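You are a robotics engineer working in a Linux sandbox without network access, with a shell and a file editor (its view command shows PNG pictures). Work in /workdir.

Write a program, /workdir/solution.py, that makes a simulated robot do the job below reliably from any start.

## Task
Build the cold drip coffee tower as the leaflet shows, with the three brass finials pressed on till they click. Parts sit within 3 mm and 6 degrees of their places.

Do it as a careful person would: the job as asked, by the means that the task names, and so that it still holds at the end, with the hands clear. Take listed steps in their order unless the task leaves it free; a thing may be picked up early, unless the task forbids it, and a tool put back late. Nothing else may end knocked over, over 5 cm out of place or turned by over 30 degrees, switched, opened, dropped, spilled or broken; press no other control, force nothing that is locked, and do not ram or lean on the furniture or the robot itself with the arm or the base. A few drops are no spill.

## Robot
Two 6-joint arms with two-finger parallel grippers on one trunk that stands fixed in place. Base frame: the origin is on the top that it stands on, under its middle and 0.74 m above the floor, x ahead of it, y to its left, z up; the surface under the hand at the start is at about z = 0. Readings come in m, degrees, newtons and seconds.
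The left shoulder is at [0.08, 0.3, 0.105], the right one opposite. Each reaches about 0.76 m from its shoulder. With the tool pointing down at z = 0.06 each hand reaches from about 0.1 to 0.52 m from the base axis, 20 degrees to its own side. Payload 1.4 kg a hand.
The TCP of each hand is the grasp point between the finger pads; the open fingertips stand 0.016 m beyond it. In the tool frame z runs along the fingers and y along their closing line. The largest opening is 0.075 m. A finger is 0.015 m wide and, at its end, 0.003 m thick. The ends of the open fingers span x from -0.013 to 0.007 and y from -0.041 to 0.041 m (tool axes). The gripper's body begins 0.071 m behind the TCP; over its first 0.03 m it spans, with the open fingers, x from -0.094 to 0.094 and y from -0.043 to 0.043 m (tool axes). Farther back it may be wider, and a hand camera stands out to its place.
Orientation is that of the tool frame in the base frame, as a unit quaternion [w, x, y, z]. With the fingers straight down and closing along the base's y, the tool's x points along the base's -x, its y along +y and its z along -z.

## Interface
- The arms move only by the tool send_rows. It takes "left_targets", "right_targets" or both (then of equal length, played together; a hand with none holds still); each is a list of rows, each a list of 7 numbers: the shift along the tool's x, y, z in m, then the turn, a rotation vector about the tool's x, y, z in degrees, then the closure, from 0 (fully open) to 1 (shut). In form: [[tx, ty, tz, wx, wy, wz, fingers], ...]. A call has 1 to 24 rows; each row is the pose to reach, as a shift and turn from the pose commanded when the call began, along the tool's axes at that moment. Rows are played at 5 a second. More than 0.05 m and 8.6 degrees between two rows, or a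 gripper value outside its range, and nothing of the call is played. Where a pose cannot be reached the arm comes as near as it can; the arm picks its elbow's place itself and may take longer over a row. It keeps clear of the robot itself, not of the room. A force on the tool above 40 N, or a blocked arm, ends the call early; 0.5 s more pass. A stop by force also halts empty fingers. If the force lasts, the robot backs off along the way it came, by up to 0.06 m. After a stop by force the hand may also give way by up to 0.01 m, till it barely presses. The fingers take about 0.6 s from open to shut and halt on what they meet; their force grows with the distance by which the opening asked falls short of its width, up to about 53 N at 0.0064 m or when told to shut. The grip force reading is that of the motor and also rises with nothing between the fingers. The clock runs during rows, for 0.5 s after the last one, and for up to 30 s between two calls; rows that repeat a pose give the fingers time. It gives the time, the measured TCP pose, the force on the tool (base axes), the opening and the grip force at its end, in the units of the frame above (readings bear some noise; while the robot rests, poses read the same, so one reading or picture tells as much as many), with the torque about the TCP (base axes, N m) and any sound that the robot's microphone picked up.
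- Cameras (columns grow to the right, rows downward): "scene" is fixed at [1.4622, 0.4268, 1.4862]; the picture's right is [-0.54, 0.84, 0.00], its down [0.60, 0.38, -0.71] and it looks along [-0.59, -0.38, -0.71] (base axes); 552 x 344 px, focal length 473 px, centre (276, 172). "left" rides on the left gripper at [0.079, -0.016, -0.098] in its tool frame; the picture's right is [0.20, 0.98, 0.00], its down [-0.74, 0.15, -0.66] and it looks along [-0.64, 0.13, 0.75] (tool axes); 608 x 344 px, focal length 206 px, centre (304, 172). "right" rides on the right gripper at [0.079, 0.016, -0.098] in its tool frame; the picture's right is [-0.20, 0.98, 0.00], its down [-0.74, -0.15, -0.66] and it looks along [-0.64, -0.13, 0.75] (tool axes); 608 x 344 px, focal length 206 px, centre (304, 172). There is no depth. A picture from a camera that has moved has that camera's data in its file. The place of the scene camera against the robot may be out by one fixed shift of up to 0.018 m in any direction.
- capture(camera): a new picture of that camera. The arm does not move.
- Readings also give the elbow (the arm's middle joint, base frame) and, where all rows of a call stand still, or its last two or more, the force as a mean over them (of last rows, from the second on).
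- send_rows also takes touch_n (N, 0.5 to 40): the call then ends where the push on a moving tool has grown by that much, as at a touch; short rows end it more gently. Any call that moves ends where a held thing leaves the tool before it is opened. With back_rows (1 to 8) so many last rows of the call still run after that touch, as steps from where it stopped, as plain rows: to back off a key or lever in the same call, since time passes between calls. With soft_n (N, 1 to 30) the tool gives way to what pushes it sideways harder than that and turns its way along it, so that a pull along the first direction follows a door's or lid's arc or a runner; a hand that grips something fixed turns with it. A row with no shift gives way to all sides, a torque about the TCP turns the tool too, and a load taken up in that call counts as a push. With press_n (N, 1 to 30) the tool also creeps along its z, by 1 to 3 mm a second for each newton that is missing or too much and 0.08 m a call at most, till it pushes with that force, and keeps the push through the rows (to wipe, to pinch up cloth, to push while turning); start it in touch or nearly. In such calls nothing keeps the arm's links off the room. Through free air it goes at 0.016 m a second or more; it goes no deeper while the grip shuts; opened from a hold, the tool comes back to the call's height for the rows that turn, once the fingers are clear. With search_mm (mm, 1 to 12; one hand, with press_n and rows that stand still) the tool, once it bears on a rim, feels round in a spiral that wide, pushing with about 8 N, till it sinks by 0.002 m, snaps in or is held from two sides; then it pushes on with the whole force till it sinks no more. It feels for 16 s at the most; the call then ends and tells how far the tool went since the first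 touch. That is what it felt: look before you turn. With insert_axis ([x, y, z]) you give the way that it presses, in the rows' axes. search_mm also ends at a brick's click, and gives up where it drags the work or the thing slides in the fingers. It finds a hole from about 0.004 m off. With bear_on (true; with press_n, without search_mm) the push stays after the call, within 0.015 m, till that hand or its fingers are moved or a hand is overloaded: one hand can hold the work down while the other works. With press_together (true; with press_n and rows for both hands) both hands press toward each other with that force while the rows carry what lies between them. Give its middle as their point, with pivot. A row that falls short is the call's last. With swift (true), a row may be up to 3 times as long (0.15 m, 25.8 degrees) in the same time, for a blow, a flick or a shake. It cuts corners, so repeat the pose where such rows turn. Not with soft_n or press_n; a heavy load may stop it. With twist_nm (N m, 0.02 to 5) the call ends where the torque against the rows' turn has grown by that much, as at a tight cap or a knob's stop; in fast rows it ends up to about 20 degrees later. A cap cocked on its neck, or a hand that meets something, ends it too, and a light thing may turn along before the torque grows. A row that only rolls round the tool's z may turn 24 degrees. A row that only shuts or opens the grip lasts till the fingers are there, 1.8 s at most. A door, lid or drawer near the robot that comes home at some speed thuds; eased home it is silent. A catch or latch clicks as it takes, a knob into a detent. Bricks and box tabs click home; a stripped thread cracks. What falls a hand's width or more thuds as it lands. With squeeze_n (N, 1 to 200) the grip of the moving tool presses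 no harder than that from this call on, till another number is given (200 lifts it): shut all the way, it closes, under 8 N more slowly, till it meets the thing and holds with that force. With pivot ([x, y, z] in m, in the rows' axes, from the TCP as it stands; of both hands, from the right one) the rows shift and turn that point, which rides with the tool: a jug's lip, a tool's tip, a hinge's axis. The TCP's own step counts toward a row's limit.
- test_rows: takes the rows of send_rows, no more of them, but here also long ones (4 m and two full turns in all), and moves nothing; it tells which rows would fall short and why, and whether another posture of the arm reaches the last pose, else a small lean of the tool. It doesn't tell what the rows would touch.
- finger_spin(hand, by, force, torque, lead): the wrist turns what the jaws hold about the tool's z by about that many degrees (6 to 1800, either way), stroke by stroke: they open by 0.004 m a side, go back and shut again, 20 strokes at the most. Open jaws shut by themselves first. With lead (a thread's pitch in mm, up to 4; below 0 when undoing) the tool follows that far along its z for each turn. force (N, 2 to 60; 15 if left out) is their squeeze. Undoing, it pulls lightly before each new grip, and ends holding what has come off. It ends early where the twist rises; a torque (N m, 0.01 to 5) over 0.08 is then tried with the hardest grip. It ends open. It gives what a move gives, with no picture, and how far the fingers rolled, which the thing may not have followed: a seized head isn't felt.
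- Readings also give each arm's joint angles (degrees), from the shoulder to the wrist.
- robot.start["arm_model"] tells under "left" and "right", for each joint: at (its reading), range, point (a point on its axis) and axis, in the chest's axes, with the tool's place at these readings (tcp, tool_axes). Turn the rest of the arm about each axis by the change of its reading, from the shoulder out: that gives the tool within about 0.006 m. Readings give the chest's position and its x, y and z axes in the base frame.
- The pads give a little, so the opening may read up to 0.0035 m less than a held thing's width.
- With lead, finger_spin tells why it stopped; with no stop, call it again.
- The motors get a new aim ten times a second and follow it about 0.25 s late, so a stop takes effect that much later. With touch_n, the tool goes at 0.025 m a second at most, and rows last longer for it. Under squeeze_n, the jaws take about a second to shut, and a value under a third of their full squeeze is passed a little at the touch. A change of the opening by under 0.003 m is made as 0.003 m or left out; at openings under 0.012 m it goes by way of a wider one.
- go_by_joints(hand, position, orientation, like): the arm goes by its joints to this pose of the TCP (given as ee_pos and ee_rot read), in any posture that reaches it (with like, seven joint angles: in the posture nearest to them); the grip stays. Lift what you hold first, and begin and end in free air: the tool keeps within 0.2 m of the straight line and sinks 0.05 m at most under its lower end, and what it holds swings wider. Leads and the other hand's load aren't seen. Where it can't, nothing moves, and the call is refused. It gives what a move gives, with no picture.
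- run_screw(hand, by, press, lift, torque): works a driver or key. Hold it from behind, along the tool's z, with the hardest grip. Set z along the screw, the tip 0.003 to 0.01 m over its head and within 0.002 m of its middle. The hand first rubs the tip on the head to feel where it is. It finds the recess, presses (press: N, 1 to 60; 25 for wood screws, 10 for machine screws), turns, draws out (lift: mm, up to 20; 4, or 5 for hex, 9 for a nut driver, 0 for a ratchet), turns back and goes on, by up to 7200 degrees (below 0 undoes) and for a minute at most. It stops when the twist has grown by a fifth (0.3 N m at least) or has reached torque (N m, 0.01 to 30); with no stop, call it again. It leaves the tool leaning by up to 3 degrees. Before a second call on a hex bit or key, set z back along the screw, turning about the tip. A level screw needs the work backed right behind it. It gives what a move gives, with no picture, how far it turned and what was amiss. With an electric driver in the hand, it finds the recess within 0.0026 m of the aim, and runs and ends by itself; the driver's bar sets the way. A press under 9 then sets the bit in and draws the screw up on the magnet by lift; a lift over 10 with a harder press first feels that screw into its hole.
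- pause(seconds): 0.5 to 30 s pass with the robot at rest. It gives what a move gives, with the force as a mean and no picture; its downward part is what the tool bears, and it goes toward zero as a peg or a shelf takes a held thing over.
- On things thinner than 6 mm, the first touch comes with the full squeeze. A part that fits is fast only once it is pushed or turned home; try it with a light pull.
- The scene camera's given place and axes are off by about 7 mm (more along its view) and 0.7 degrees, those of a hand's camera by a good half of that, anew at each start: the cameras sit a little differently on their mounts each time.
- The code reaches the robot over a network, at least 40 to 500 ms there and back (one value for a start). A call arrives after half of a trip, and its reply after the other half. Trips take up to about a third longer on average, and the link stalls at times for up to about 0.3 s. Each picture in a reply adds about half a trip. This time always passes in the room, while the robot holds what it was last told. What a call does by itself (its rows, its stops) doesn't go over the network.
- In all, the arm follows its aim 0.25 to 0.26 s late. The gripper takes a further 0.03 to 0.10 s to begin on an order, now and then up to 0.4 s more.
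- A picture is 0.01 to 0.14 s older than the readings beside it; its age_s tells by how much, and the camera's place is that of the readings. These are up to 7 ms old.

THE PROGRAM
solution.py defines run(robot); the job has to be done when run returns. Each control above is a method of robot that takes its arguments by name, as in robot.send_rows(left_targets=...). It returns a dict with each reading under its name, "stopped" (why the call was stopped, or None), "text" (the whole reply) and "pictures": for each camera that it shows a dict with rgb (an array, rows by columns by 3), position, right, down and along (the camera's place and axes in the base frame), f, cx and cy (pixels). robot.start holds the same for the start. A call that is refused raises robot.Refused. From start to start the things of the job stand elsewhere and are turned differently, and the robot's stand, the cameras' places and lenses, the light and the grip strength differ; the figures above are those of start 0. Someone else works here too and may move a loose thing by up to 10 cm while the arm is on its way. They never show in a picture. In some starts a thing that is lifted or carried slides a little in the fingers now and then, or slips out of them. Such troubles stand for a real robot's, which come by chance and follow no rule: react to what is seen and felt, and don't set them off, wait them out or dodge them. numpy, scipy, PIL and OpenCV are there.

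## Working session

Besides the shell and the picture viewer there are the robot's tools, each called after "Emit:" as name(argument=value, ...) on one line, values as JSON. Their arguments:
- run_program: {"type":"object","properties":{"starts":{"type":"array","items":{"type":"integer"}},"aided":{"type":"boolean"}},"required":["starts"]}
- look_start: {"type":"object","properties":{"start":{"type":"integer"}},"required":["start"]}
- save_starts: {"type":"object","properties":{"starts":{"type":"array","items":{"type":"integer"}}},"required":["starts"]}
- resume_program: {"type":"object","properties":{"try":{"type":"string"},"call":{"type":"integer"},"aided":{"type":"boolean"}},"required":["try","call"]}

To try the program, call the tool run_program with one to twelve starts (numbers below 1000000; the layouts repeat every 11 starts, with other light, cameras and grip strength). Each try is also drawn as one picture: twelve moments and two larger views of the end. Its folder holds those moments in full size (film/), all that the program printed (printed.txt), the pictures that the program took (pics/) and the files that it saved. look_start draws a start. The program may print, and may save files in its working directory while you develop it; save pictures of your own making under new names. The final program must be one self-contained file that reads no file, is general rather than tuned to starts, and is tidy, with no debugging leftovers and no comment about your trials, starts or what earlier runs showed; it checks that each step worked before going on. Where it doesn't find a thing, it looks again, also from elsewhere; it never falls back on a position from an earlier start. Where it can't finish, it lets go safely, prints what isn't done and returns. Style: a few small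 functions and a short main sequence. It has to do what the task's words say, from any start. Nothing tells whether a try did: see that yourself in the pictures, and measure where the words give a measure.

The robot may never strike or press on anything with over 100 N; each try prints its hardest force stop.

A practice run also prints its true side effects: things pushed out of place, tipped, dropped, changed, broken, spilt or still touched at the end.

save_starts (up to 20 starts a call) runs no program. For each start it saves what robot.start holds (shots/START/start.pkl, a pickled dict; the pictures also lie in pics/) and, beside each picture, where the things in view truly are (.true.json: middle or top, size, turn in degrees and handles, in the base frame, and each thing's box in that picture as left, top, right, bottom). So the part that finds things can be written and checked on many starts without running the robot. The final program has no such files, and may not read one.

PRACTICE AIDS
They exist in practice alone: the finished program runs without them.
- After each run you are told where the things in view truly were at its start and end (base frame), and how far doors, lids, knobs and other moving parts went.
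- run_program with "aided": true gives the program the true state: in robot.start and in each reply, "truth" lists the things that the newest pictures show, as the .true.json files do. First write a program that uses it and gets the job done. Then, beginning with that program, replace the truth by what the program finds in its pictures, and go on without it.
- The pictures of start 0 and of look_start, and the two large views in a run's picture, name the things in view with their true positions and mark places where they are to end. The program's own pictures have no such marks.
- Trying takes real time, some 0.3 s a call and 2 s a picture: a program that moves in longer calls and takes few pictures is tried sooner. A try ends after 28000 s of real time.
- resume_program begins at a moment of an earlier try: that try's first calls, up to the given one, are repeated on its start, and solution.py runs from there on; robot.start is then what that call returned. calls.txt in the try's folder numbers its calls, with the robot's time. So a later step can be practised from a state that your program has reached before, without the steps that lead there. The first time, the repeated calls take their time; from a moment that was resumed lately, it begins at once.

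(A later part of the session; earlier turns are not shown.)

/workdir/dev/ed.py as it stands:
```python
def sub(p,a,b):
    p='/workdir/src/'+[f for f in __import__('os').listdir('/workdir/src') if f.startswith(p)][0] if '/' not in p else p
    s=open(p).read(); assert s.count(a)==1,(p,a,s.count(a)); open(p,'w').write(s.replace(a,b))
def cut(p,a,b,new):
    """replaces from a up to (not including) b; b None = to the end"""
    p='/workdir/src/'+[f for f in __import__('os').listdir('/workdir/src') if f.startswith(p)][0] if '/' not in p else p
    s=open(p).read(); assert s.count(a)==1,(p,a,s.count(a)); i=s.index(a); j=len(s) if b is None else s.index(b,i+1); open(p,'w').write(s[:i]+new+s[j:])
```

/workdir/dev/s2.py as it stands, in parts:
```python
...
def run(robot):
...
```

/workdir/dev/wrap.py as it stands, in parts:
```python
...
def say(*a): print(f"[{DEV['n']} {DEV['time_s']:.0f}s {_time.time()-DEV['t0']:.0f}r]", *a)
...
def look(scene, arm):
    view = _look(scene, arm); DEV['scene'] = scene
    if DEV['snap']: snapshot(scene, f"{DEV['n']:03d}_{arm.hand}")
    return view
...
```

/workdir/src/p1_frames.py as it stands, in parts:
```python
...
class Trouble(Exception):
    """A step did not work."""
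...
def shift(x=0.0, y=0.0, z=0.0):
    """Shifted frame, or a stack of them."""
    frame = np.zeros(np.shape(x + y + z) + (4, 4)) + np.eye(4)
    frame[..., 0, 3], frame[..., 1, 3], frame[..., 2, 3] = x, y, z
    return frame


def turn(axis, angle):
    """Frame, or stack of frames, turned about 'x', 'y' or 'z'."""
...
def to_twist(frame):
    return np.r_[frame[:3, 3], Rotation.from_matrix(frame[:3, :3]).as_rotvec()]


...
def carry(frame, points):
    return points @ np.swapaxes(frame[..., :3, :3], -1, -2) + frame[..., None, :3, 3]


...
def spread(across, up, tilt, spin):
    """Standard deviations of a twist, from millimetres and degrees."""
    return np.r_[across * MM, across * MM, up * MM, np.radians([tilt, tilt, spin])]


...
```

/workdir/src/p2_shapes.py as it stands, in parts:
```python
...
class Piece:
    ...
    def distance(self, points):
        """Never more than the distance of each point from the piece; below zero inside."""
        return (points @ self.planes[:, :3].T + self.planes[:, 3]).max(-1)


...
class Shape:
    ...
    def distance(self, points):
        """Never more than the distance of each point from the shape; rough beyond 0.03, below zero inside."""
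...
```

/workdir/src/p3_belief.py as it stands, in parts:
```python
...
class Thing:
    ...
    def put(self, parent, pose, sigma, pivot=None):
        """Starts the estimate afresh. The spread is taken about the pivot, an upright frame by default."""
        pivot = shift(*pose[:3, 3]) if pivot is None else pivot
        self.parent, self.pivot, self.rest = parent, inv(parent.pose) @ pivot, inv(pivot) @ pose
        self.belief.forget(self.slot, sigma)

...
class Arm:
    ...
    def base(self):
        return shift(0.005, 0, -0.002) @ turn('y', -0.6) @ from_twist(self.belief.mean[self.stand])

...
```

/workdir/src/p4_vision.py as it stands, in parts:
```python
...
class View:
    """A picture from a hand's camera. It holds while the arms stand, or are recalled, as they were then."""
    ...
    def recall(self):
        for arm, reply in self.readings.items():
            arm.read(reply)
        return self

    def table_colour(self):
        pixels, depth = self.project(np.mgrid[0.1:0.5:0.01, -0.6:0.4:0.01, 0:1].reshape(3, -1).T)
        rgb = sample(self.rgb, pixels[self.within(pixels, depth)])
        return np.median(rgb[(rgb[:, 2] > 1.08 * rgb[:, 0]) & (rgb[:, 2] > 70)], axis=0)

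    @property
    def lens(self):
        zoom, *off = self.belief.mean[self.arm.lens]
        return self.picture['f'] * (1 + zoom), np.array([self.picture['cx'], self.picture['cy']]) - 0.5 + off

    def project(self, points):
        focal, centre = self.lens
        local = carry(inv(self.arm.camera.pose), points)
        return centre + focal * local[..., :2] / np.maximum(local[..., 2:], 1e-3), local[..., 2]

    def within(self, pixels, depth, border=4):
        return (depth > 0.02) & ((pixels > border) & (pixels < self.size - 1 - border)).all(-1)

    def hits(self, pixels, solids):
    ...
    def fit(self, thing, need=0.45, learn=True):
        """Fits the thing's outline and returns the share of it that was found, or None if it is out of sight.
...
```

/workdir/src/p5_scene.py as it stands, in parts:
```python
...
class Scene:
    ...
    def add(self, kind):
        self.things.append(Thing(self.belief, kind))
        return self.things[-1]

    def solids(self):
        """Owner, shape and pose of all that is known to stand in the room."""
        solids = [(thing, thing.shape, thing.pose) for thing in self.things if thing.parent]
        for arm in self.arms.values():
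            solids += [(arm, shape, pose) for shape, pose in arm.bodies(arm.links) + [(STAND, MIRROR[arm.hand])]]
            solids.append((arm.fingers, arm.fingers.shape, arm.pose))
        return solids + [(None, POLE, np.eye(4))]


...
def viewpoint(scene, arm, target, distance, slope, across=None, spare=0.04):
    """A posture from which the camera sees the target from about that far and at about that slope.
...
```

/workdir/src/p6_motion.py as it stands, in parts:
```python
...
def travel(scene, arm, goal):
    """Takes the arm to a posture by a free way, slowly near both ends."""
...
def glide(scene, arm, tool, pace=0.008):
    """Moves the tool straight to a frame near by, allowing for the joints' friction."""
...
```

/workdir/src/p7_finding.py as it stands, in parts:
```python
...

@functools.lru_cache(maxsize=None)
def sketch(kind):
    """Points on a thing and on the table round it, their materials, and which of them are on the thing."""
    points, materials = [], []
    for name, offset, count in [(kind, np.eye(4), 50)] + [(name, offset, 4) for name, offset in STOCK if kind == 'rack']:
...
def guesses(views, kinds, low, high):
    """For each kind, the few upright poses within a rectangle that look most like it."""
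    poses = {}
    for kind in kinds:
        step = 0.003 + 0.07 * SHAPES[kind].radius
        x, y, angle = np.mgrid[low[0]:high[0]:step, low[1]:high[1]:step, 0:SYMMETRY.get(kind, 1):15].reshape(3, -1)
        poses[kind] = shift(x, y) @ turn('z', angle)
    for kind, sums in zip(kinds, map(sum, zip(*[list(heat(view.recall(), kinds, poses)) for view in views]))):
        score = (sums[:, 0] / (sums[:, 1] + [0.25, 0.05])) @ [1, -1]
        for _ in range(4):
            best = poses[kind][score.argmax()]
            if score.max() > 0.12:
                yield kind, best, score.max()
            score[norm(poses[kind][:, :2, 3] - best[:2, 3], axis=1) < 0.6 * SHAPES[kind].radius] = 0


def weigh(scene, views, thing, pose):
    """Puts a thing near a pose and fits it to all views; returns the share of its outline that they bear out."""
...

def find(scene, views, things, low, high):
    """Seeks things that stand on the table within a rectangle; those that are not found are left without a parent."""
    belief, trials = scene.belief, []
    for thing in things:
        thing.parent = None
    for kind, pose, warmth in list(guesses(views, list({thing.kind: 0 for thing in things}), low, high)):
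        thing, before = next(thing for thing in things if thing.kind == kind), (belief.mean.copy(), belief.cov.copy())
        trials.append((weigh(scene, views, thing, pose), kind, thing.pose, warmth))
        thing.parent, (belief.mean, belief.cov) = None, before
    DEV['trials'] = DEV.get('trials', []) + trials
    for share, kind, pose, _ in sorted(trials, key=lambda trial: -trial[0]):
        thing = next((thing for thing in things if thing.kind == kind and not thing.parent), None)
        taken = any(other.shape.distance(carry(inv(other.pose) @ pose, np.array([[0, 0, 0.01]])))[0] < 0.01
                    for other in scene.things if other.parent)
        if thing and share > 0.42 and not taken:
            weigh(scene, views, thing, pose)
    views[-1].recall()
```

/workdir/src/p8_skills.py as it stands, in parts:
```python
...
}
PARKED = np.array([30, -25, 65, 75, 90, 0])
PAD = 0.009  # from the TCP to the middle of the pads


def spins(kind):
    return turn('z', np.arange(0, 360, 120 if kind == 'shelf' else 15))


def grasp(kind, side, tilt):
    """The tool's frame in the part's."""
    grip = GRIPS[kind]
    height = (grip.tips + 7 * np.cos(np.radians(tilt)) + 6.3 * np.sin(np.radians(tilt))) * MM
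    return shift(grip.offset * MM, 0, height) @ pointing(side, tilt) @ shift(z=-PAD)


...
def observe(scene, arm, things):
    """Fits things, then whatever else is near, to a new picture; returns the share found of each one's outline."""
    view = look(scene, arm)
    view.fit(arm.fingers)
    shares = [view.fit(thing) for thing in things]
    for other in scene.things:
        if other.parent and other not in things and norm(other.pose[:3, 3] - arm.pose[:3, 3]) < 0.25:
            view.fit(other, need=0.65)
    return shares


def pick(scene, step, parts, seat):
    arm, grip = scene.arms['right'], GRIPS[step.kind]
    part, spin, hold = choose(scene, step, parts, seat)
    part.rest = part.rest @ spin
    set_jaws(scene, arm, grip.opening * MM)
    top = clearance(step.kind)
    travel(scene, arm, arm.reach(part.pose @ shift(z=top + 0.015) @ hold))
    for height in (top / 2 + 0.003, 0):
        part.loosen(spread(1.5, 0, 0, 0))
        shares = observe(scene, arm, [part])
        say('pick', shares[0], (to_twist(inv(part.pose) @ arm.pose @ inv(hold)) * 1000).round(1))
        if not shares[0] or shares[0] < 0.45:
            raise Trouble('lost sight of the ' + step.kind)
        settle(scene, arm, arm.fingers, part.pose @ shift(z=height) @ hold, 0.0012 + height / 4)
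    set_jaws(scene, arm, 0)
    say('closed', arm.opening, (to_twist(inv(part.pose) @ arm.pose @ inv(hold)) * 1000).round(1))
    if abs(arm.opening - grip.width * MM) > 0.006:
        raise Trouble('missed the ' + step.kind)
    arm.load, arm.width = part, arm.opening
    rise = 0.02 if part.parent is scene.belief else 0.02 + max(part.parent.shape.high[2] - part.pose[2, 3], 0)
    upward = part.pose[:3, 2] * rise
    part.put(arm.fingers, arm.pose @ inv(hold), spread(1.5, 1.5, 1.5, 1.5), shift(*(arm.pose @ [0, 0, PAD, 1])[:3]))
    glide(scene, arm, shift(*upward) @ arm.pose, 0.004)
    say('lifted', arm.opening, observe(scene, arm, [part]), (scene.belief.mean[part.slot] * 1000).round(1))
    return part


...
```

```bash
cd /workdir; for f in dev/mk.sh dev/go.py dev/wrap.py dev/s2.py dev/s1.py dev/f1.py dev/lib.py dev/sv.py dev/ed.py dev/lids.py; do echo "### $f"; cat $f; done; ls runs; ls start0/pics
```

```text
### dev/mk.sh
#!/bin/bash
cd /workdir; cat src/p*.py dev/wrap.py "$@" > solution.py; python3 -m py_compile solution.py
### dev/go.py
"""python3 dev/go.py LAST [run step]: builds solution.py for the truth-started test, optionally resumed"""
import sys,glob,base64,zlib,os
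os.chdir('/workdir'); last=int(sys.argv[1]); res,call='',0
if len(sys.argv)>2:
    f=glob.glob(f'runs/{sys.argv[2]}/snap/step{int(sys.argv[3]):02d}_*.pkl')[0]; call=int(f.split('_')[-1][:-4])
    res=base64.b64encode(zlib.compress(open(f,'rb').read())).decode(); print('resume',sys.argv[2],'call',call)
open('/tmp/cfg.py','w').write(f'LAST={last}\nCALL0={call}\nRESUME={res!r}\n')
os.system('dev/mk.sh dev/lids.py /tmp/cfg.py dev/s2.py '+os.environ.get('EXTRA',''))
### dev/wrap.py


# ======== development wrapper
import pickle as _pickle, time as _time, os as _os, traceback as _tb, sys as _sys
np.set_printoptions(precision=4, suppress=True, linewidth=200)
DEV = {'n': 0, 'log': [], 'scene': None, 'truth': None, 't0': _time.time(), 'snap': True, 'time_s': 0, 'fits': []}
class _Proxy:
    def __init__(s, robot):
        s.robot, s.start, s.Refused = robot, robot.start, robot.Refused
        DEV['truth'] = robot.start.get('truth'); DEV['log'].append(('start', {}, robot.start))
    def __getattr__(s, name):
        def call(**kw):
            r = getattr(s.robot, name)(**kw); DEV['n'] += 1
            DEV['time_s'] = r.get('time_s', DEV['time_s'])
            if r.get('truth'): DEV['truth'] = r['truth']
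            q = dict(r); q['pictures'] = {c: {k: v for k, v in p.items() if k != 'rgb'} for c, p in (r.get('pictures') or {}).items()}
            DEV['log'].append((name, kw, q))
            if r.get('stopped'): say('STOPPED', r['stopped'])
            for line in r.get('text', '').split('\n'):
                if 'sound' in line.lower() or 'click' in line or 'thud' in line or 'short' in line: say('TEXT', line)
            return r
        return call
def say(*a): print(f"[{DEV['n']} {DEV['time_s']:.0f}s {_time.time()-DEV['t0']:.0f}r]", *a)
def _state(scene):
    own = [t for a in scene.arms.values() for t in (a.camera, a.fingers)]
    objs = [scene.belief] + list(scene.arms.values()) + own + scene.things
    ref = lambda v: ('@', objs.index(v)) if isinstance(v, (Thing, Arm, Belief)) else v
    dump = lambda o: {k: ref(v) for k, v in o.__dict__.items() if k not in ('shape', 'cached', 'robot', 'reply', 'arms', 'things')}
    return [dump(o) for o in objs + [scene]]
def _restore(state, robot=None):
    scene = Scene.__new__(Scene)
    objs = [Belief.__new__(Belief)] + [Arm.__new__(Arm) for _ in range(2)] + [Thing.__new__(Thing) for _ in range(len(state) - 4)]
    for o, d in zip(objs + [scene], state):
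        o.__dict__.update({k: objs[v[1]] if isinstance(v, tuple) and len(v) == 2 and isinstance(v[0], str) and v[0] == '@' else v for k, v in d.items()})
    for t in objs[3:]: t.shape = SHAPES.get(t.kind)
    for a in objs[1:3]: a.cached = (None, None); a.fingers.shape = jaws(round(a.opening, 4)); a.reply = {a.hand + '_joint angles': np.insert(a.joints, 2, 0), a.hand + '_opening': a.opening}
    scene.robot, scene.arms, scene.things = robot, {a.hand: a for a in objs[1:3]}, objs[7:]
    scene.belief.cov = scene.belief.cov.astype(float)
    return scene
def snapshot(scene, name):
    _os.makedirs('snap', exist_ok=True); _pickle.dump(_state(scene), open(f'snap/{name}.pkl', 'wb'))
_look = look
def look(scene, arm):
    view = _look(scene, arm); DEV['scene'] = scene
    if DEV['snap']: snapshot(scene, f"{DEV['n']:03d}_{arm.hand}")
    return view
def truths():
    T = DEV['truth'] or []; return T['things'] if isinstance(T, dict) else T
def finish():
    _pickle.dump(DEV['log'], open('log.pkl', 'wb'))
### dev/s2.py
_KIND={'tower base':'base','tower shelf':'shelf','small carafe':'carafe','white funnel':'funnel','steel filter':'filter','red spreader':'spreader','water globe':'globe','globe lid':'lid','drip needle':'needle','brass finial':'finial'}
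def from_truth(scene):
    b=[t for t in truths() if t['name']=='tower base'][0]['centre']; T=min(LAYOUTS,key=lambda U:norm(np.array([t for t in U if t['name']=='tower base'][0]['centre'])-b))
    dark=[t for t in T if t['name']=='dark post']; pale=[t for t in T if t['name']=='pale post']
    R=shift(*np.mean([t['centre'][:2] for t in dark],0),0)@turn('z',pale[0]['yaw']-90)
    rack=scene.add('rack'); rack.put(scene.belief,R@shift(x=-0.024),spread(3,0,0,1))
    for x in(-0.05,0,0.05):
        scene.add('finial').put(rack,R@shift(x,-0.05,0.022),spread(1,0,0,0))
        scene.add('dark post').put(rack,R@shift(x,0,0.022),spread(1,0,0,0))
        scene.add('pale post').put(rack,R@shift(x,0.05,0.008),spread(1,0,1,0))
    scene.add('needle').put(rack,R@shift(-0.098,0,0.004),spread(1,0,2,0))
    for t in T:
        k=_KIND.get(t['name'],t['name'])
        if k in('dark post','pale post','needle','finial'): continue
        P=shift(*t['centre'][:2],0)
        if k in('base','shelf'): P=P@turn('z',t['yaw']+90)@shift(x=-0.01675)
        th=scene.add(k); th.put(scene.belief,P,spread(2,0,0,1 if k in('base','shelf') else 0))
        if k=='base': th.built='base'
def run(robot):
    robot=_Proxy(robot)
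    try:
        if RESUME: 
            import base64,zlib; scene=_restore(_pickle.loads(zlib.decompress(base64.b64decode(RESUME))),robot); DEV['n']=CALL0
        else:
            scene=Scene(robot); from_truth(scene); scene.safe_height=0.115
            for hand,arm in scene.arms.items():
                v=View(scene,arm,robot.start['pictures'][hand]); v.fit(arm.fingers)
                for t in sorted(scene.things,key=lambda t:t.kind not in('base','shelf')): v.fit(t)
            arm=scene.arms['right']
            for x,y in ((0.3,-0.3),(0.28,-0.62)):
                travel(scene,arm,viewpoint(scene,arm,np.array([x,y,0.]),0.35,65,spare=0.06)); v=look(scene,arm)
                for t in sorted(scene.things,key=lambda t:t.kind not in('base','shelf')): v.fit(t)
        for i,step in enumerate(STEPS[:LAST]):
            if any(t.built==step.name for t in scene.things): continue
            snapshot(scene,f"step{i:02d}_{DEV['n']}")
            build(scene,step)
        snapshot(scene,f"step{LAST:02d}_{DEV['n']}")
    except Exception: _tb.print_exc()
    finally: finish()
### dev/s1.py
def run(robot):
    robot=_Proxy(robot); scene=Scene(robot)
    try:
        for hand,arm in scene.arms.items():
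            v=View(scene,arm,robot.start['pictures'][hand]); say(hand,v.fit(arm.fingers),scene.belief.mean[arm.camera.slot])
        for hand,spots in (('right',[(0.28,-0.28),(0.3,-0.45),(0.22,-0.62),(0.05,-0.55),(0.18,-0.35),(0.36,-0.1),(0.2,-0.05),(0.0,-0.17)]),('left',[(0.36,0.1),(0.3,-0.1),(0.14,0.08)])):
            arm=scene.arms[hand]
            for x,y in spots:
                q=viewpoint(scene,arm,np.array([x,y,0.]),0.4,70,spare=0.06)
                say(hand,x,y,q)
                if q is None: continue
                travel(scene,arm,q); look(scene,arm); say(arm.command-arm.joints,arm.camera.pose[:3,3],arm.camera.pose[:3,2])
            if hand=='right':
                travel(scene,arm,np.array([-20,-25,65,80,90,0.]))
    finally: finish()
### dev/f1.py
from lib import *
def test(s,pre='runs/009_start'):
    t0=time.time(); run=f'{pre}{s}'; g=views(run); sc=next(g); V=list(g); DEV['trials']=[]; out=[]
    for kinds in(['base','shelf','shelf'],['rack','leaflet'],['drip dish','funnel','filter','spreader','lid'],['carafe','coffee cylinder','globe']):
        ts=[sc.add(k) for k in kinds]; find(sc,V,ts,(-0.2,-0.85),(0.58,0.3))
        for v in V:
            v.recall()
            for t in ts:
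                if t.parent: v.fit(t,need=0.6)
        if kinds[0]=='rack' and ts[0].parent:
            for k,o in STOCK: sc.add(k).put(ts[0],ts[0].pose@o,spread(1.5,0,2*(k=='needle'),0))
    T=[truth_pose(t) for t in all_truth(f'runs/009_start{s}')]
    ok=[t for t in sc.things if t.parent and any(k==t.kind and norm(P[:2,3]-t.pose[:2,3])<0.025 for k,P in T)]
    A=np.array([complex(*t.pose[:2,3]) for t in ok]); B=np.array([min([complex(*P[:2,3]) for k,P in T if k==t.kind],key=lambda z:abs(z-a)) for t,a in zip(ok,A)])
    r=np.vdot(B-B.mean(),A-A.mean()); r/=abs(r); G=shift(A.mean().real,A.mean().imag)@turn('z',np.degrees(np.angle(r)))@shift(-B.mean().real,-B.mean().imag); T=[(k,G@P) for k,P in T]
    lf=[t for t in sc.things if t.kind=='leaflet'][0]; out.append(str(to_twist(lf.pose)[[0,1,5]].round(2)) if lf.parent else '')
    for t in sc.things:
        c=[P for k,P in T if k==t.kind]
        if not t.parent: out.append(f'{t.kind}: MISSING')
        elif c:
            e=min(norm(P[:2,3]-t.pose[:2,3]) for P in c)*1000
            if e>3 and t.kind not in('needle',): out.append(f'{t.kind} {e:.0f}')
    tr={}
    for sh,k,P,w in DEV['trials']:
        t=[t for t in sc.things if t.kind==k and t.parent and norm(t.pose[:2,3]-P[:2,3])<0.012]; tr.setdefault(k,[]).append(f"{'*' if t else ''}{sh*100:.0f}/{w*100:.0f}")
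    pickle.dump(state_of(sc),open(f'/tmp/found{s}.pkl','wb'))
    return f'{s} {time.time()-t0:.0f}s {out}\n   '+' | '.join(k[:7]+' '+' '.join(v) for k,v in tr.items())
if __name__=='__main__':
    import multiprocessing as mp
    with mp.Pool(2) as p:
        for r in p.imap(test,[int(a) for a in sys.argv[1:]]): print(r,flush=True)
### dev/lib.py
import sys, os, glob, pickle, time
sys.path.insert(0,'/workdir/dev'); os.chdir('/workdir')
for _f in sorted(glob.glob('/workdir/src/p*.py')): exec(compile(open(_f).read(),_f,'exec'))
np.set_printoptions(precision=4,suppress=True,linewidth=200)
from mont import mont
def overlay(view,things,S=2,crop=None,gamma=0.8,marks=True):
    im=cv2.resize((255*(view.picture['rgb']/255.)**gamma).astype(np.uint8),None,fx=S,fy=S,interpolation=cv2.INTER_CUBIC)
    for t in things:
        if not t.parent: continue
        P,uv,n,m,room=view.contour(t)
        if not len(P): continue
        off,b=view.edges(uv,n,m,room,1.5)
        for p,o,bb in zip(uv,off,b):
            c=(0,255,0) if abs(o)<0.8 and bb>0.35 else (255,0,0)
            cv2.circle(im,tuple((((p+0.5)*S-0.5)*16).astype(int).tolist()),int(16*(0.6 if S<3 else 1)),c,-1,cv2.LINE_AA,4)
    if crop is not None: x0,y0,x1,y1=[int(v*S) for v in crop]; im=im[max(y0,0):y1,max(x0,0):x1]
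    return im
KIND={'tower base':'base','tower shelf':'shelf','drip dish':'drip dish','small carafe':'carafe','white funnel':'funnel','pale post':'pale post','dark post':'dark post','coffee cylinder':'coffee cylinder','steel filter':'filter','red spreader':'spreader','water globe':'globe','globe lid':'lid','drip needle':'needle','brass finial':'finial'}
def truth_pose(t):
    k=KIND.get(t['name'])
    if k is None: return None,None
    c=np.array(t['centre']); T=shift(c[0],c[1],t['foot_top_z'][0])
    if k in('base','shelf'): T=T@turn('z',t['yaw']+90)@shift(x=-0.01675)
    return k,T
def tlist(r):
    T=r['truth']; return T['things'] if isinstance(T,dict) else T
def replay(run):
    """yields (index, merged reply, hand, picture) for captures; calls on_read for moves"""
    L=pickle.load(open(run+'/log.pkl','rb')); return L
exec(open('/workdir/dev/wrap.py').read()); look=_look
class Still:
    def __init__(s,start): s.start=start
def load(run):
    L=pickle.load(open(run+'/log.pkl','rb')); files=[f for f in sorted(glob.glob(run+'/pics/*.png'),key=lambda f:int(os.path.basename(f).split('_')[0])) if not os.path.basename(f).startswith('000')]
    caps=[i for i,l in enumerate(L) if l[0]=='capture']
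    assert len(files)>=len(caps),(len(files),len(caps))
    return L,dict(zip(caps,files))
def picture(L,files,i):
    h=L[i][1]['camera']; return dict(L[i][2]['pictures'][h],rgb=cv2.imread(files[i])[...,::-1].copy())
def views(run,scene=None):
    L,files=load(run); sc=scene or Scene(Still(L[0][2]))
    for h,a in sc.arms.items(): View(sc,a,L[0][2]['pictures'][h]).fit(a.fingers)
    yield sc
    for i,(name,kw,r) in enumerate(L):
        if i and 'right_ee_pos' in r:
            for a in sc.arms.values(): a.read(r)
        if name=='capture': yield View(sc,sc.arms[kw['camera']],picture(L,files,i))
def all_truth(run):
    L=pickle.load(open(run+'/log.pkl','rb')); T={}
    for _,_,r in L:
        if r.get('truth'):
            for t in tlist(r): T.setdefault((t['name'],tuple(t['centre'])),t)
    return list(T.values())
_runs={}
def snap(run,i):
    if run not in _runs: _runs[run]=load(run)
    L,files=_runs[run]; h=L[i][1]['camera']; sc=_restore(pickle.load(open(f'{run}/snap/{i:03d}_{h}.pkl','rb')))
    return View(sc,sc.arms[h],picture(L,files,i))

state_of,restored=_state,_restore
### dev/sv.py
"""python3 dev/sv.py run kind[,kind] radius calls... : refit and overlay, cropped round the first kind"""
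from lib import *
def caps(run): return sorted(int(os.path.basename(f).split('_')[0]) for f in glob.glob(run+'/snap/[0-9]*.pkl'))
def show(run,kinds,r,calls,cols=2,W=700,fit=True):
    ims=[]
    for i in calls:
        v=snap(run,i); sc=v.scene; R=sc.arms['right']
        ts=[t for k in kinds for t in sc.things if t.parent and (t.kind==k or t.built==k or k=='load' and t is R.load)]
        if fit: v.fit(v.arm.fingers); sh=[v.fit(t,need=0.3) for t in ts]; print(i,v.arm.hand,np.array(sh,float).round(2))
        m=v.project(carry(R.pose,np.array([[0,0,0.015]])))[0][0]
        m=np.clip(m,[r,r*0.75],[608-r,344-r*0.75])
        im=overlay(v,ts+[R.fingers],4,(m[0]-r,m[1]-r*0.75,m[0]+r,m[1]+r*0.75))
        ims.append(cv2.resize(im,(W,W*3//4),interpolation=cv2.INTER_AREA))
    mont(ims,cols,1,labels=calls)
if __name__=='__main__':
    run='runs/'+sys.argv[1]
    if len(sys.argv)==2: print(caps(run)); sys.exit()
    calls=[int(c) for c in sys.argv[4:]]
    show(run,sys.argv[2].split(','),float(sys.argv[3]),calls,2 if len(calls)<5 else 3,700 if len(calls)<5 else 500)
### dev/ed.py
def sub(p,a,b):
    p='/workdir/src/'+[f for f in __import__('os').listdir('/workdir/src') if f.startswith(p)][0] if '/' not in p else p
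    s=open(p).read(); assert s.count(a)==1,(p,a,s.count(a)); open(p,'w').write(s.replace(a,b))
def cut(p,a,b,new):
    """replaces from a up to (not including) b; b None = to the end"""
    p='/workdir/src/'+[f for f in __import__('os').listdir('/workdir/src') if f.startswith(p)][0] if '/' not in p else p
    s=open(p).read(); assert s.count(a)==1,(p,a,s.count(a)); i=s.index(a); j=len(s) if b is None else s.index(b,i+1); open(p,'w').write(s[:i]+new+s[j:])
### dev/lids.py
LAYOUTS=[[{'name': 'tower base', 'centre': [0.26, -0.222, 0.012], 'yaw': 88.0, 'foot_top_z': [0.0, 0.024]}, {'name': 'drip dish', 'centre': [0.482, -0.194, 0.008], 'yaw': 124.0, 'foot_top_z': [0.0, 0.016]}, {'name': 'small carafe', 'centre': [0.336, -0.058, 0.044], 'yaw': 60.0, 'foot_top_z': [0.0, 0.088]}, {'name': 'white funnel', 'centre': [0.221, -0.066, 0.012], 'yaw': 111.0, 'foot_top_z': [0.0, 0.024]}, {'name': 'pale post', 'centre': [0.345, -0.621, 0.091], 'yaw': 77.0, 'foot_top_z': [0.008, 0.173]}, {'name': 'dark post', 'centre': [0.334, -0.67, 0.091], 'yaw': 77.0, 'foot_top_z': [0.022, 0.159]}, {'name': 'pale post', '< truncated 3178 characters >.159]}, {'name': 'pale post', 'centre': [0.177, -0.628, 0.091], 'yaw': 105.0, 'foot_top_z': [0.008, 0.173]}, {'name': 'dark post', 'centre': [0.19, -0.676, 0.091], 'yaw': 105.0, 'foot_top_z': [0.022, 0.159]}, {'name': 'pale post', 'centre': [0.129, -0.641, 0.091], 'yaw': 105.0, 'foot_top_z': [0.008, 0.173]}, {'name': 'dark post', 'centre': [0.142, -0.689, 0.091], 'yaw': 105.0, 'foot_top_z': [0.022, 0.159]}, {'name': 'tower shelf', 'centre': [0.386, -0.496, 0.006], 'yaw': 87.0, 'foot_top_z': [0.0, 0.012]}, {'name': 'tower shelf', 'centre': [0.208, -0.475, 0.006], 'yaw': 90.0, 'foot_top_z': [0.0, 0.012]}, {'name': 'coffee cylinder', 'centre': [0.445, -0.005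, 0.048], 'yaw': 103.0, 'foot_top_z': [0.0, 0.095]}, {'name': 'steel filter', 'centre': [0.318, -0.013, 0.031], 'yaw': 68.0, 'foot_top_z': [0.0, 0.062]}, {'name': 'water globe', 'centre': [0.405, 0.136, 0.049], 'yaw': 75.0, 'foot_top_z': [0.0, 0.098]}, {'name': 'globe lid', 'centre': [0.191, 0.121, 0.009], 'yaw': 116.0, 'foot_top_z': [0.0, 0.017]}, {'name': 'drip needle', 'centre': [0.096, -0.703, 0.065], 'yaw': 105.0, 'foot_top_z': [0.004, 0.126]}, {'name': 'red spreader', 'centre': [0.201, 0.007, 0.01], 'yaw': 98.0, 'foot_top_z': [0.0, 0.019]}], [{'name': 'tower base', 'centre': [0.24, -0.267, 0.012], 'yaw': 101.0, 'foot_top_z': [0.0, 0.024]}, {'name': 'drip dish', 'centre': [0.398, -0.137, 0.008], 'yaw': 84.0, 'foot_top_z': [0.0, 0.016]}, {'name': 'white funnel', 'centre': [0.183, -0.113, 0.012], 'yaw': 79.0, 'foot_top_z': [0.0, 0.024]}, {'name': 'pale post', 'centre': [0.359, -0.615, 0.091], 'yaw': 86.0, 'foot_top_z': [0.008, 0.173]}, {'name': 'dark post', 'centre': [0.356, -0.664, 0.091], 'yaw': 86.0, 'foot_top_z': [0.022, 0.159]}, {'name': 'pale post', 'centre': [0.31, -0.611, 0.091], 'yaw': 86.0, 'foot_top_z': [0.008, 0.173]}, {'name': 'dark post', 'centre': [0.306, -0.661, 0.091], 'yaw': 86.0, 'foot_top_z': [0.022, 0.159]}, {'name': 'pale post', 'centre': [0.26, -0.607, 0.091], 'yaw': 86.0, 'foot_top_z': [0.008, 0.173]}, {'name': 'dark post', 'centre': [0.256, -0.657, 0.091], 'yaw': 86.0, 'foot_top_z': [0.022, 0.159]}, {'name': 'tower shelf', 'centre': [0.411, -0.471, 0.006], 'yaw': 96.0, 'foot_top_z': [0.0, 0.012]}, {'name': 'tower shelf', 'centre': [0.217, -0.481, 0.006], 'yaw': 90.0, 'foot_top_z': [0.0, 0.012]}, {'name': 'coffee cylinder', 'centre': [0.391, 0.05, 0.048], 'yaw': 94.0, 'foot_top_z': [0.0, 0.095]}, {'name': 'red spreader', 'centre': [0.146, 0.017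, 0.01], 'yaw': 101.0, 'foot_top_z': [0.0, 0.019]}, {'name': 'water globe', 'centre': [0.4, 0.15, 0.049], 'yaw': 82.0, 'foot_top_z': [0.0, 0.098]}, {'name': 'globe lid', 'centre': [0.144, 0.107, 0.009], 'yaw': 63.0, 'foot_top_z': [0.0, 0.017]}, {'name': 'drip needle', 'centre': [0.208, -0.655, 0.065], 'yaw': 86.0, 'foot_top_z': [0.004, 0.126]}, {'name': 'small carafe', 'centre': [0.294, -0.092, 0.044], 'yaw': 98.0, 'foot_top_z': [0.0, 0.088]}, {'name': 'steel filter', 'centre': [0.298, 0.016, 0.031], 'yaw': 107.0, 'foot_top_z': [0.0, 0.062]}], [{'name': 'tower base', 'centre': [0.253, -0.288, 0.012], 'yaw': 87.0, 'foot_top_z': [0.0, 0.024]}, {'name': 'drip dish', 'centre': [0.451, -0.189, 0.008], 'yaw': 92.0, 'foot_top_z': [0.0, 0.016]}, {'name': 'small carafe', 'centre': [0.277, -0.106, 0.044], 'yaw': 70.0, 'foot_top_z': [0.0, 0.088]}, {'name': 'white funnel', 'centre': [0.159, -0.109, 0.012], 'yaw': 74.0, 'foot_top_z': [0.0, 0.024]}, {'name': 'pale post', 'centre': [0.243, -0.641, 0.091], 'yaw': 96.0, 'foot_top_z': [0.008, 0.173]}, {'name': 'dark post', 'centre': [0.248, -0.691, 0.091], 'yaw': 96.0, 'foot_top_z': [0.022, 0.159]}, {'name': 'pale post', 'centre': [0.193, -0.646, 0.091], 'yaw': 96.0, 'foot_top_z': [0.008, 0.173]}, {'name': 'dark post', 'centre': [0.198, -0.696, 0.091], 'yaw': 96.0, 'foot_top_z': [0.022, 0.159]}, {'name': 'pale post', 'centre': [0.144, -0.651, 0.091], 'yaw': 96.0, 'foot_top_z': [0.008, 0.173]}, {'name': 'dark post', 'centre': [0.148, -0.701, 0.091], 'yaw': 96.0, 'foot_top_z': [0.022, 0.159]}, {'name': 'tower shelf', 'centre': [0.397, -0.514, 0.006], 'yaw': 84.0, 'foot_top_z': [0.0, 0.012]}, {'name': 'tower shelf', 'centre': [0.19, -0.507, 0.006], 'yaw': 91.0, 'foot_top_z': [0.0, 0.012]}, {'name': 'coffee cylinder', 'centre': [0.443, -0.058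, 0.048], 'yaw': 75.0, 'foot_top_z': [0.0, 0.095]}, {'name': 'steel filter', 'centre': [0.297, 0.019, 0.031], 'yaw': 65.0, 'foot_top_z': [0.0, 0.062]}, {'name': 'red spreader', 'centre': [0.191, 0.018, 0.01], 'yaw': 71.0, 'foot_top_z': [0.0, 0.019]}, {'name': 'water globe', 'centre': [0.408, 0.143, 0.049], 'yaw': 69.0, 'foot_top_z': [0.0, 0.098]}, {'name': 'globe lid', 'centre': [0.255, 0.147, 0.009], 'yaw': 73.0, 'foot_top_z': [0.0, 0.017]}], [{'name': 'tower base', 'centre': [0.231, -0.28, 0.012], 'yaw': 100.0, 'foot_top_z': [0.0, 0.024]}, {'name': 'drip dish', 'centre': [0.335, -0.112, 0.008], 'yaw': 84.0, 'foot_top_z': [0.0, 0.016]}, {'name': 'small carafe', 'centre': [0.196, -0.09, 0.044], 'yaw': 98.0, 'foot_top_z': [0.0, 0.088]}, {'name': 'pale post', 'centre': [0.164, -0.597, 0.091], 'yaw': 92.0, 'foot_top_z': [0.008, 0.173]}, {'name': 'dark post', 'centre': [0.166, -0.647, 0.091], 'yaw': 92.0, 'foot_top_z': [0.022, 0.159]}, {'name': 'pale post', 'centre': [0.114, -0.599, 0.091], 'yaw': 92.0, 'foot_top_z': [0.008, 0.173]}, {'name': 'dark post', 'centre': [0.116, -0.649, 0.091], 'yaw': 92.0, 'foot_top_z': [0.022, 0.159]}, {'name': 'pale post', 'centre': [0.064, -0.6, 0.091], 'yaw': 92.0, 'foot_top_z': [0.008, 0.173]}, {'name': 'dark post', 'centre': [0.066, -0.65, 0.091], 'yaw': 92.0, 'foot_top_z': [0.022, 0.159]}, {'name': 'tower shelf', 'centre': [0.299, -0.496, 0.006], 'yaw': 87.0, 'foot_top_z': [0.0, 0.012]}, {'name': 'tower shelf', 'centre': [0.108, -0.475, 0.006], 'yaw': 90.0, 'foot_top_z': [0.0, 0.012]}, {'name': 'coffee cylinder', 'centre': [0.314, -0.013, 0.048], 'yaw': 93.0, 'foot_top_z': [0.0, 0.095]}, {'name': 'steel filter', 'centre': [0.21, 0.017, 0.031], 'yaw': 78.0, 'foot_top_z': [0.0, 0.062]}, {'name': 'red spreader', 'centre': [0.1, -0.004, 0.01],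 'yaw': 118.0, 'foot_top_z': [0.0, 0.019]}, {'name': 'water globe', 'centre': [0.325, 0.098, 0.049], 'yaw': 62.0, 'foot_top_z': [0.0, 0.098]}, {'name': 'globe lid', 'centre': [0.105, 0.079, 0.009], 'yaw': 90.0, 'foot_top_z': [0.0, 0.017]}, {'name': 'white funnel', 'centre': [0.003, -0.172, 0.012], 'yaw': 61.0, 'foot_top_z': [0.0, 0.024]}], [{'name': 'tower base', 'centre': [0.305, -0.274, 0.012], 'yaw': 92.0, 'foot_top_z': [0.0, 0.024]}, {'name': 'drip dish', 'centre': [0.394, -0.122, 0.008], 'yaw': 94.0, 'foot_top_z': [0.0, 0.016]}, {'name': 'small carafe', 'centre': [0.291, -0.117, 0.044], 'yaw': 73.0, 'foot_top_z': [0.0, 0.088]}, {'name': 'white funnel', 'centre': [0.199, -0.107, 0.012], 'yaw': 81.0, 'foot_top_z': [0.0, 0.024]}, {'name': 'pale post', 'centre': [0.268, -0.6, 0.091], 'yaw': 92.0, 'foot_top_z': [0.008, 0.173]}, {'name': 'dark post', 'centre': [0.27, -0.65, 0.091], 'yaw': 92.0, 'foot_top_z': [0.022, 0.159]}, {'name': 'pale post', 'centre': [0.218, -0.602, 0.091], 'yaw': 92.0, 'foot_top_z': [0.008, 0.173]}, {'name': 'dark post', 'centre': [0.22, -0.652, 0.091], 'yaw': 92.0, 'foot_top_z': [0.022, 0.159]}, {'name': 'pale post', 'centre': [0.168, -0.604, 0.091], 'yaw': 92.0, 'foot_top_z': [0.008, 0.173]}, {'name': 'dark post', 'centre': [0.17, -0.654, 0.091], 'yaw': 92.0, 'foot_top_z': [0.022, 0.159]}, {'name': 'tower shelf', 'centre': [0.396, -0.493, 0.006], 'yaw': 93.0, 'foot_top_z': [0.0, 0.012]}, {'name': 'tower shelf', 'centre': [0.184, -0.465, 0.006], 'yaw': 90.0, 'foot_top_z': [0.0, 0.012]}, {'name': 'coffee cylinder', 'centre': [0.416, -0.024, 0.048], 'yaw': 101.0, 'foot_top_z': [0.0, 0.095]}, {'name': 'steel filter', 'centre': [0.333, 0.008, 0.031], 'yaw': 97.0, 'foot_top_z': [0.0, 0.062]}, {'name': 'red spreader', 'centre': [0.155, 0.013, 0.01], 'yaw':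 110.0, 'foot_top_z': [0.0, 0.019]}, {'name': 'water globe', 'centre': [0.395, 0.108, 0.049], 'yaw': 114.0, 'foot_top_z': [0.0, 0.098]}], [{'name': 'tower base', 'centre': [0.26, -0.216, 0.012], 'yaw': 96.0, 'foot_top_z': [0.0, 0.024]}, {'name': 'drip dish', 'centre': [0.404, -0.051, 0.008], 'yaw': 74.0, 'foot_top_z': [0.0, 0.016]}, {'name': 'small carafe', 'centre': [0.438, -0.177, 0.044], 'yaw': 86.0, 'foot_top_z': [0.0, 0.088]}, {'name': 'white funnel', 'centre': [0.19, -0.057, 0.012], 'yaw': 87.0, 'foot_top_z': [0.0, 0.024]}, {'name': 'pale post', 'centre': [0.305, -0.578, 0.091], 'yaw': 120.0, 'foot_top_z': [0.008, 0.173]}, {'name': 'dark post', 'centre': [0.33, -0.621, 0.091], 'yaw': 120.0, 'foot_top_z': [0.022, 0.159]}, {'name': 'pale post', 'centre': [0.262, -0.603, 0.091], 'yaw': 120.0, 'foot_top_z': [0.008, 0.173]}, {'name': 'dark post', 'centre': [0.287, -0.646, 0.091], 'yaw': 120.0, 'foot_top_z': [0.022, 0.159]}, {'name': 'pale post', 'centre': [0.219, -0.628, 0.091], 'yaw': 120.0, 'foot_top_z': [0.008, 0.173]}, {'name': 'dark post', 'centre': [0.244, -0.671, 0.091], 'yaw': 120.0, 'foot_top_z': [0.022, 0.159]}, {'name': 'tower shelf', 'centre': [0.447, -0.346, 0.006], 'yaw': 83.0, 'foot_top_z': [0.0, 0.012]}, {'name': 'tower shelf', 'centre': [0.226, -0.43, 0.006], 'yaw': 97.0, 'foot_top_z': [0.0, 0.012]}, {'name': 'coffee cylinder', 'centre': [0.488, 0.07, 0.048], 'yaw': 94.0, 'foot_top_z': [0.0, 0.095]}, {'name': 'steel filter', 'centre': [0.371, 0.051, 0.031], 'yaw': 117.0, 'foot_top_z': [0.0, 0.062]}, {'name': 'water globe', 'centre': [0.47, 0.159, 0.049], 'yaw': 88.0, 'foot_top_z': [0.0, 0.098]}, {'name': 'globe lid', 'centre': [0.211, 0.167, 0.009], 'yaw': 93.0, 'foot_top_z': [0.0, 0.017]}, {'name': 'red spreader', 'centre': [0.27, 0.026, 0.01], 'yaw':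 60.0, 'foot_top_z': [0.0, 0.019]}], [{'name': 'tower base', 'centre': [0.245, -0.266, 0.012], 'yaw': 95.0, 'foot_top_z': [0.0, 0.024]}, {'name': 'drip dish', 'centre': [0.429, -0.214, 0.008], 'yaw': 107.0, 'foot_top_z': [0.0, 0.016]}, {'name': 'small carafe', 'centre': [0.274, -0.114, 0.044], 'yaw': 106.0, 'foot_top_z': [0.0, 0.088]}, {'name': 'white funnel', 'centre': [0.111, -0.158, 0.012], 'yaw': 81.0, 'foot_top_z': [0.0, 0.024]}, {'name': 'pale post', 'centre': [0.354, -0.635, 0.091], 'yaw': 78.0, 'foot_top_z': [0.008, 0.173]}, {'name': 'dark post', 'centre': [0.344, -0.684, 0.091], 'yaw': 78.0, 'foot_top_z': [0.022, 0.159]}, {'name': 'pale post', 'centre': [0.305, -0.625, 0.091], 'yaw': 78.0, 'foot_top_z': [0.008, 0.173]}, {'name': 'dark post', 'centre': [0.295, -0.673, 0.091], 'yaw': 78.0, 'foot_top_z': [0.022, 0.159]}, {'name': 'pale post', 'centre': [0.257, -0.614, 0.091], 'yaw': 78.0, 'foot_top_z': [0.008, 0.173]}, {'name': 'dark post', 'centre': [0.246, -0.663, 0.091], 'yaw': 78.0, 'foot_top_z': [0.022, 0.159]}, {'name': 'tower shelf', 'centre': [0.42, -0.451, 0.006], 'yaw': 91.0, 'foot_top_z': [0.0, 0.012]}, {'name': 'tower shelf', 'centre': [0.182, -0.468, 0.006], 'yaw': 99.0, 'foot_top_z': [0.0, 0.012]}, {'name': 'coffee cylinder', 'centre': [0.435, -0.042, 0.048], 'yaw': 94.0, 'foot_top_z': [0.0, 0.095]}, {'name': 'steel filter', 'centre': [0.319, 0.009, 0.031], 'yaw': 86.0, 'foot_top_z': [0.0, 0.062]}, {'name': 'red spreader', 'centre': [0.102, -0.073, 0.01], 'yaw': 100.0, 'foot_top_z': [0.0, 0.019]}, {'name': 'water globe', 'centre': [0.373, 0.141, 0.049], 'yaw': 112.0, 'foot_top_z': [0.0, 0.098]}, {'name': 'globe lid', 'centre': [0.158, 0.077, 0.009], 'yaw': 94.0, 'foot_top_z': [0.0, 0.017]}], [{'name': 'tower base', 'centre': [0.232, -0.283, 0.012], 'yaw':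 93.0, 'foot_top_z': [0.0, 0.024]}, {'name': 'drip dish', 'centre': [0.286, -0.115, 0.008], 'yaw': 79.0, 'foot_top_z': [0.0, 0.016]}, {'name': 'small carafe', 'centre': [0.176, -0.121, 0.044], 'yaw': 112.0, 'foot_top_z': [0.0, 0.088]}, {'name': 'white funnel', 'centre': [-0.048, -0.234, 0.012], 'yaw': 69.0, 'foot_top_z': [0.0, 0.024]}, {'name': 'pale post', 'centre': [0.249, -0.635, 0.091], 'yaw': 100.0, 'foot_top_z': [0.008, 0.173]}, {'name': 'dark post', 'centre': [0.257, -0.684, 0.091], 'yaw': 100.0, 'foot_top_z': [0.022, 0.159]}, {'name': 'pale post', 'centre': [0.2, -0.643, 0.091], 'yaw': 100.0, 'foot_top_z': [0.008, 0.173]}, {'name': 'dark post', 'centre': [0.208, -0.693, 0.091], 'yaw': 100.0, 'foot_top_z': [0.022, 0.159]}, {'name': 'pale post', 'centre': [0.15, -0.652, 0.091], 'yaw': 100.0, 'foot_top_z': [0.008, 0.173]}, {'name': 'dark post', 'centre': [0.159, -0.701, 0.091], 'yaw': 100.0, 'foot_top_z': [0.022, 0.159]}, {'name': 'tower shelf', 'centre': [0.284, -0.476, 0.006], 'yaw': 93.0, 'foot_top_z': [0.0, 0.012]}, {'name': 'tower shelf', 'centre': [0.074, -0.477, 0.006], 'yaw': 86.0, 'foot_top_z': [0.0, 0.012]}, {'name': 'coffee cylinder', 'centre': [0.313, 0.005, 0.048], 'yaw': 85.0, 'foot_top_z': [0.0, 0.095]}, {'name': 'steel filter', 'centre': [0.198, 0.001, 0.031], 'yaw': 101.0, 'foot_top_z': [0.0, 0.062]}, {'name': 'red spreader', 'centre': [0.106, -0.008, 0.01], 'yaw': 100.0, 'foot_top_z': [0.0, 0.019]}, {'name': 'water globe', 'centre': [0.316, 0.106, 0.049], 'yaw': 82.0, 'foot_top_z': [0.0, 0.098]}], [{'name': 'tower base', 'centre': [0.307, -0.285, 0.012], 'yaw': 95.0, 'foot_top_z': [0.0, 0.024]}, {'name': 'drip dish', 'centre': [0.412, -0.109, 0.008], 'yaw': 98.0, 'foot_top_z': [0.0, 0.016]}, {'name': 'small carafe', 'centre': [0.292, -0.085, 0.044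], 'yaw': 90.0, 'foot_top_z': [0.0, 0.088]}, {'name': 'white funnel', 'centre': [0.135, -0.096, 0.012], 'yaw': 68.0, 'foot_top_z': [0.0, 0.024]}, {'name': 'pale post', 'centre': [0.28, -0.614, 0.091], 'yaw': 104.0, 'foot_top_z': [0.008, 0.173]}, {'name': 'dark post', 'centre': [0.291, -0.663, 0.091], 'yaw': 104.0, 'foot_top_z': [0.022, 0.159]}, {'name': 'pale post', 'centre': [0.231, -0.626, 0.091], 'yaw': 104.0, 'foot_top_z': [0.008, 0.173]}, {'name': 'dark post', 'centre': [0.243, -0.674, 0.091], 'yaw': 104.0, 'foot_top_z': [0.022, 0.159]}, {'name': 'pale post', 'centre': [0.182, -0.638, 0.091], 'yaw': 104.0, 'foot_top_z': [0.008, 0.173]}, {'name': 'dark post', 'centre': [0.194, -0.686, 0.091], 'yaw': 104.0, 'foot_top_z': [0.022, 0.159]}, {'name': 'tower shelf', 'centre': [0.404, -0.485, 0.006], 'yaw': 91.0, 'foot_top_z': [0.0, 0.012]}, {'name': 'tower shelf', 'centre': [0.13, -0.473, 0.006], 'yaw': 89.0, 'foot_top_z': [0.0, 0.012]}, {'name': 'coffee cylinder', 'centre': [0.388, -0.008, 0.048], 'yaw': 86.0, 'foot_top_z': [0.0, 0.095]}, {'name': 'steel filter', 'centre': [0.295, 0.02, 0.031], 'yaw': 100.0, 'foot_top_z': [0.0, 0.062]}, {'name': 'red spreader', 'centre': [0.173, 0.016, 0.01], 'yaw': 86.0, 'foot_top_z': [0.0, 0.019]}, {'name': 'water globe', 'centre': [0.351, 0.139, 0.049], 'yaw': 90.0, 'foot_top_z': [0.0, 0.098]}]]
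002_start4
003_start3
004_start0
005_start0
005_start4
005_start8
006_start4
007_start4
008_start0
009_start0
009_start1
009_start10
009_start2
009_start3
009_start4
009_start5
009_start6
009_start7
009_start8
009_start9
010_start2
011_start2
012_start2
013_start2
014_start2
015_start2
000_left.json
000_left.png
000_right.json
000_right.png
000_scene.json
000_scene.png
```

View /workdir/start0/pics/000_scene.png

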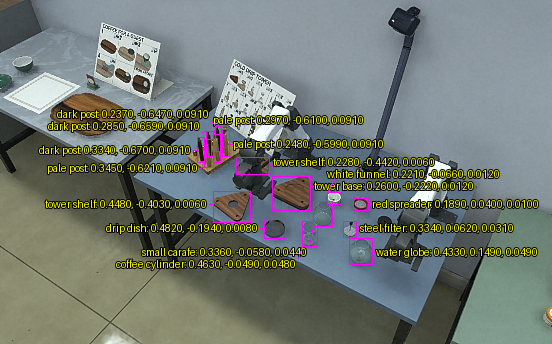

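```bash
cd /workdir; cat > /tmp/e.py <<'EOF'
import sys; sys.path.insert(0,'/workdir/dev')
from ed import *
sub('p3',"""    @property
    def anchor(self):""","""    @property
    def known(self):
        return self.parent.known if isinstance(self.parent, Thing) else self.parent is not None

    @property
    def anchor(self):""")
sub('p5',"for thing in self.things if thing.parent]","for thing in self.things if thing.known]")
sub('p8',"if other.parent and other not in things","if other.known and other not in things")
cut('p7','def find(scene',None,'''def find(scene, views, things, low, high):
    """Seeks things that stand on the table within a rectangle; those that are not found stay without a parent."""
    belief, trials = scene.belief, []
    for kind, pose in list(guesses(views, list({thing.kind: 0 for thing in things}), low, high)):
        thing, before = next(thing for thing in things if thing.kind == kind), (belief.mean.copy(), belief.cov.copy())
        trials.append((weigh(scene, views, thing, pose), kind, thing.pose))
        thing.parent, (belief.mean, belief.cov) = None, before
    say('find', [(kind[:6], round(share, 2), *pose[:2, 3].round(2).tolist()) for share, kind, pose in trials])
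    for share, kind, pose in sorted(trials, key=lambda trial: -trial[0]):
        thing = next((thing for thing in things if thing.kind == kind and not thing.parent), None)
        taken = any(other.shape.distance(carry(inv(other.pose) @ pose, np.array([[0, 0, 0.01]])))[0] < 0.01
                    for other in scene.things if other.known)
        if thing and share > 0.42 and not taken:
            weigh(scene, views, thing, pose)
    for view in views:
        view.recall()
        for thing in things:
            if thing.parent:
                view.fit(thing, need=0.6)


def look_at(scene, arm, target, distance, slope, **options):
    travel(scene, arm, viewpoint(scene, arm, np.array(target, float), distance, slope, **options))
    return look(scene, arm)


def sweep(scene, slope):
    """Pictures of the whole table from above."""
    views = []
    for hand, spots in SPOTS.items():
        views += [look_at(scene, scene.arms[hand], spot, 0.4, slope - 200 * spot[2], spare=0.06) for spot in spots]
        travel(scene, scene.arms[hand], PARKED[hand])
    return views


def survey(scene):
    """Finds everything on the table, the large and plain things first, and looks again for what is missing."""
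    for hand, arm in scene.arms.items():
        View(scene, arm, scene.robot.start['pictures'][hand]).fit(arm.fingers)
    groups, views = [[scene.add(kind) for kind in kinds] for kinds in INVENTORY], []
    (base, *_), (rack, _) = groups[:2]
    stock = [(scene.add(kind), offset) for kind, offset in STOCK]
    for slope in (70, 58, 80):
        views += sweep(scene, slope)
        for group in groups * 2:
            if not all(thing.parent for thing in group):
                find(scene, views, [thing for thing in group if not thing.parent], *TABLE)
            for thing, offset in stock:
                if rack.parent and not thing.parent:
                    thing.put(rack, rack.pose @ offset, spread(1.5, 1, 1, 0))
        if all(thing.parent for thing in scene.things):
            break
    base.built, scene.safe_height = 'base', 0.115


def relocate(scene, thing):
    """Finds a thing again that is not where it was: first round about there, then anywhere on the table."""
    arm, old = scene.arms['right'], thing.pose
    spot, thing.parent = old[:3, 3] * [1, 1, 0], None
    views = [look_at(scene, arm, spot + [x, y, 0], 0.3, 65) for x, y in ((0.04, 0), (-0.02, 0.04), (-0.02, -0.04))]
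    find(scene, views, [thing], spot[:2] - 0.13, spot[:2] + 0.13)
    if not thing.parent:
        find(scene, views + sweep(scene, 70), [thing], *TABLE)
    if not thing.parent:
        raise Trouble(f'the {thing.kind} is not to be found')
    thing.rest = thing.rest @ min(spins(thing.kind), key=lambda spin: norm(to_twist(inv(old) @ thing.pose @ spin)[3:]))


''')
sub('p7',"yield kind, best, score.max()","yield kind, best")
sub('p7',"""

@functools.lru_cache(maxsize=None)
def sketch""","""INVENTORY = [['base', 'shelf', 'shelf'], ['rack', 'leaflet'], ['drip dish', 'funnel', 'filter', 'spreader', 'lid'],
             ['carafe', 'coffee cylinder', 'globe']]
TABLE = (-0.2, -0.85), (0.58, 0.3)
SPOTS = {'right': [(0.28, -0.28, 0), (0.3, -0.45, 0), (0.22, -0.62, 0), (0.05, -0.55, 0), (-0.05, -0.6, 0.12),
                   (0.18, -0.35, 0), (0.36, -0.1, 0), (0.2, -0.05, 0), (0, -0.17, 0)],
         'left': [(0.36, 0.1, 0), (0.3, -0.1, 0), (0.14, 0.08, 0)]}
PARKED = {'right': np.array([-20, -25, 65, 80, 90, 0]), 'left': np.array([30, -25, 65, 75, 90, 0])}


def spins(kind):
    return turn('z', np.arange(0, 360, SYMMETRY.get(kind, 15)))


@functools.lru_cache(maxsize=None)
def sketch""")
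sub('p8',"PARKED = np.array([30, -25, 65, 75, 90, 0])\n","")
cut('p8',"def spins(kind)","def grasp","")
sub('p8',"""            raise Trouble('lost sight of the ' + step.kind)""","""            glide(scene, arm, shift(z=top + 0.015 - height) @ arm.pose)
            relocate(scene, part if part.parent is scene.belief else part.parent)
            return pick(scene, step, parts, seat)""")
sub('p9',"PARKED)","PARKED['left'])")
cut('/workdir/dev/s2.py',"            scene=Scene(robot); from_truth","        for i,step","            scene=Scene(robot); survey(scene)\n")
cut('/workdir/dev/s2.py',"_KIND=","def run(","")
sub('/workdir/dev/go.py',"dev/lids.py ","")
EOF
python3 /tmp/e.py; python3 dev/go.py 14; cat dev/s2.py
```

```text
def run(robot):
    robot=_Proxy(robot)
    try:
        if RESUME: 
            import base64,zlib; scene=_restore(_pickle.loads(zlib.decompress(base64.b64decode(RESUME))),robot); DEV['n']=CALL0
        else:
            scene=Scene(robot); survey(scene)
        for i,step in enumerate(STEPS[:LAST]):
            if any(t.built==step.name for t in scene.things): continue
            snapshot(scene,f"step{i:02d}_{DEV['n']}")
            build(scene,step)
        snapshot(scene,f"step{LAST:02d}_{DEV['n']}")
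    except Exception: _tb.print_exc()
    finally: finish()
```

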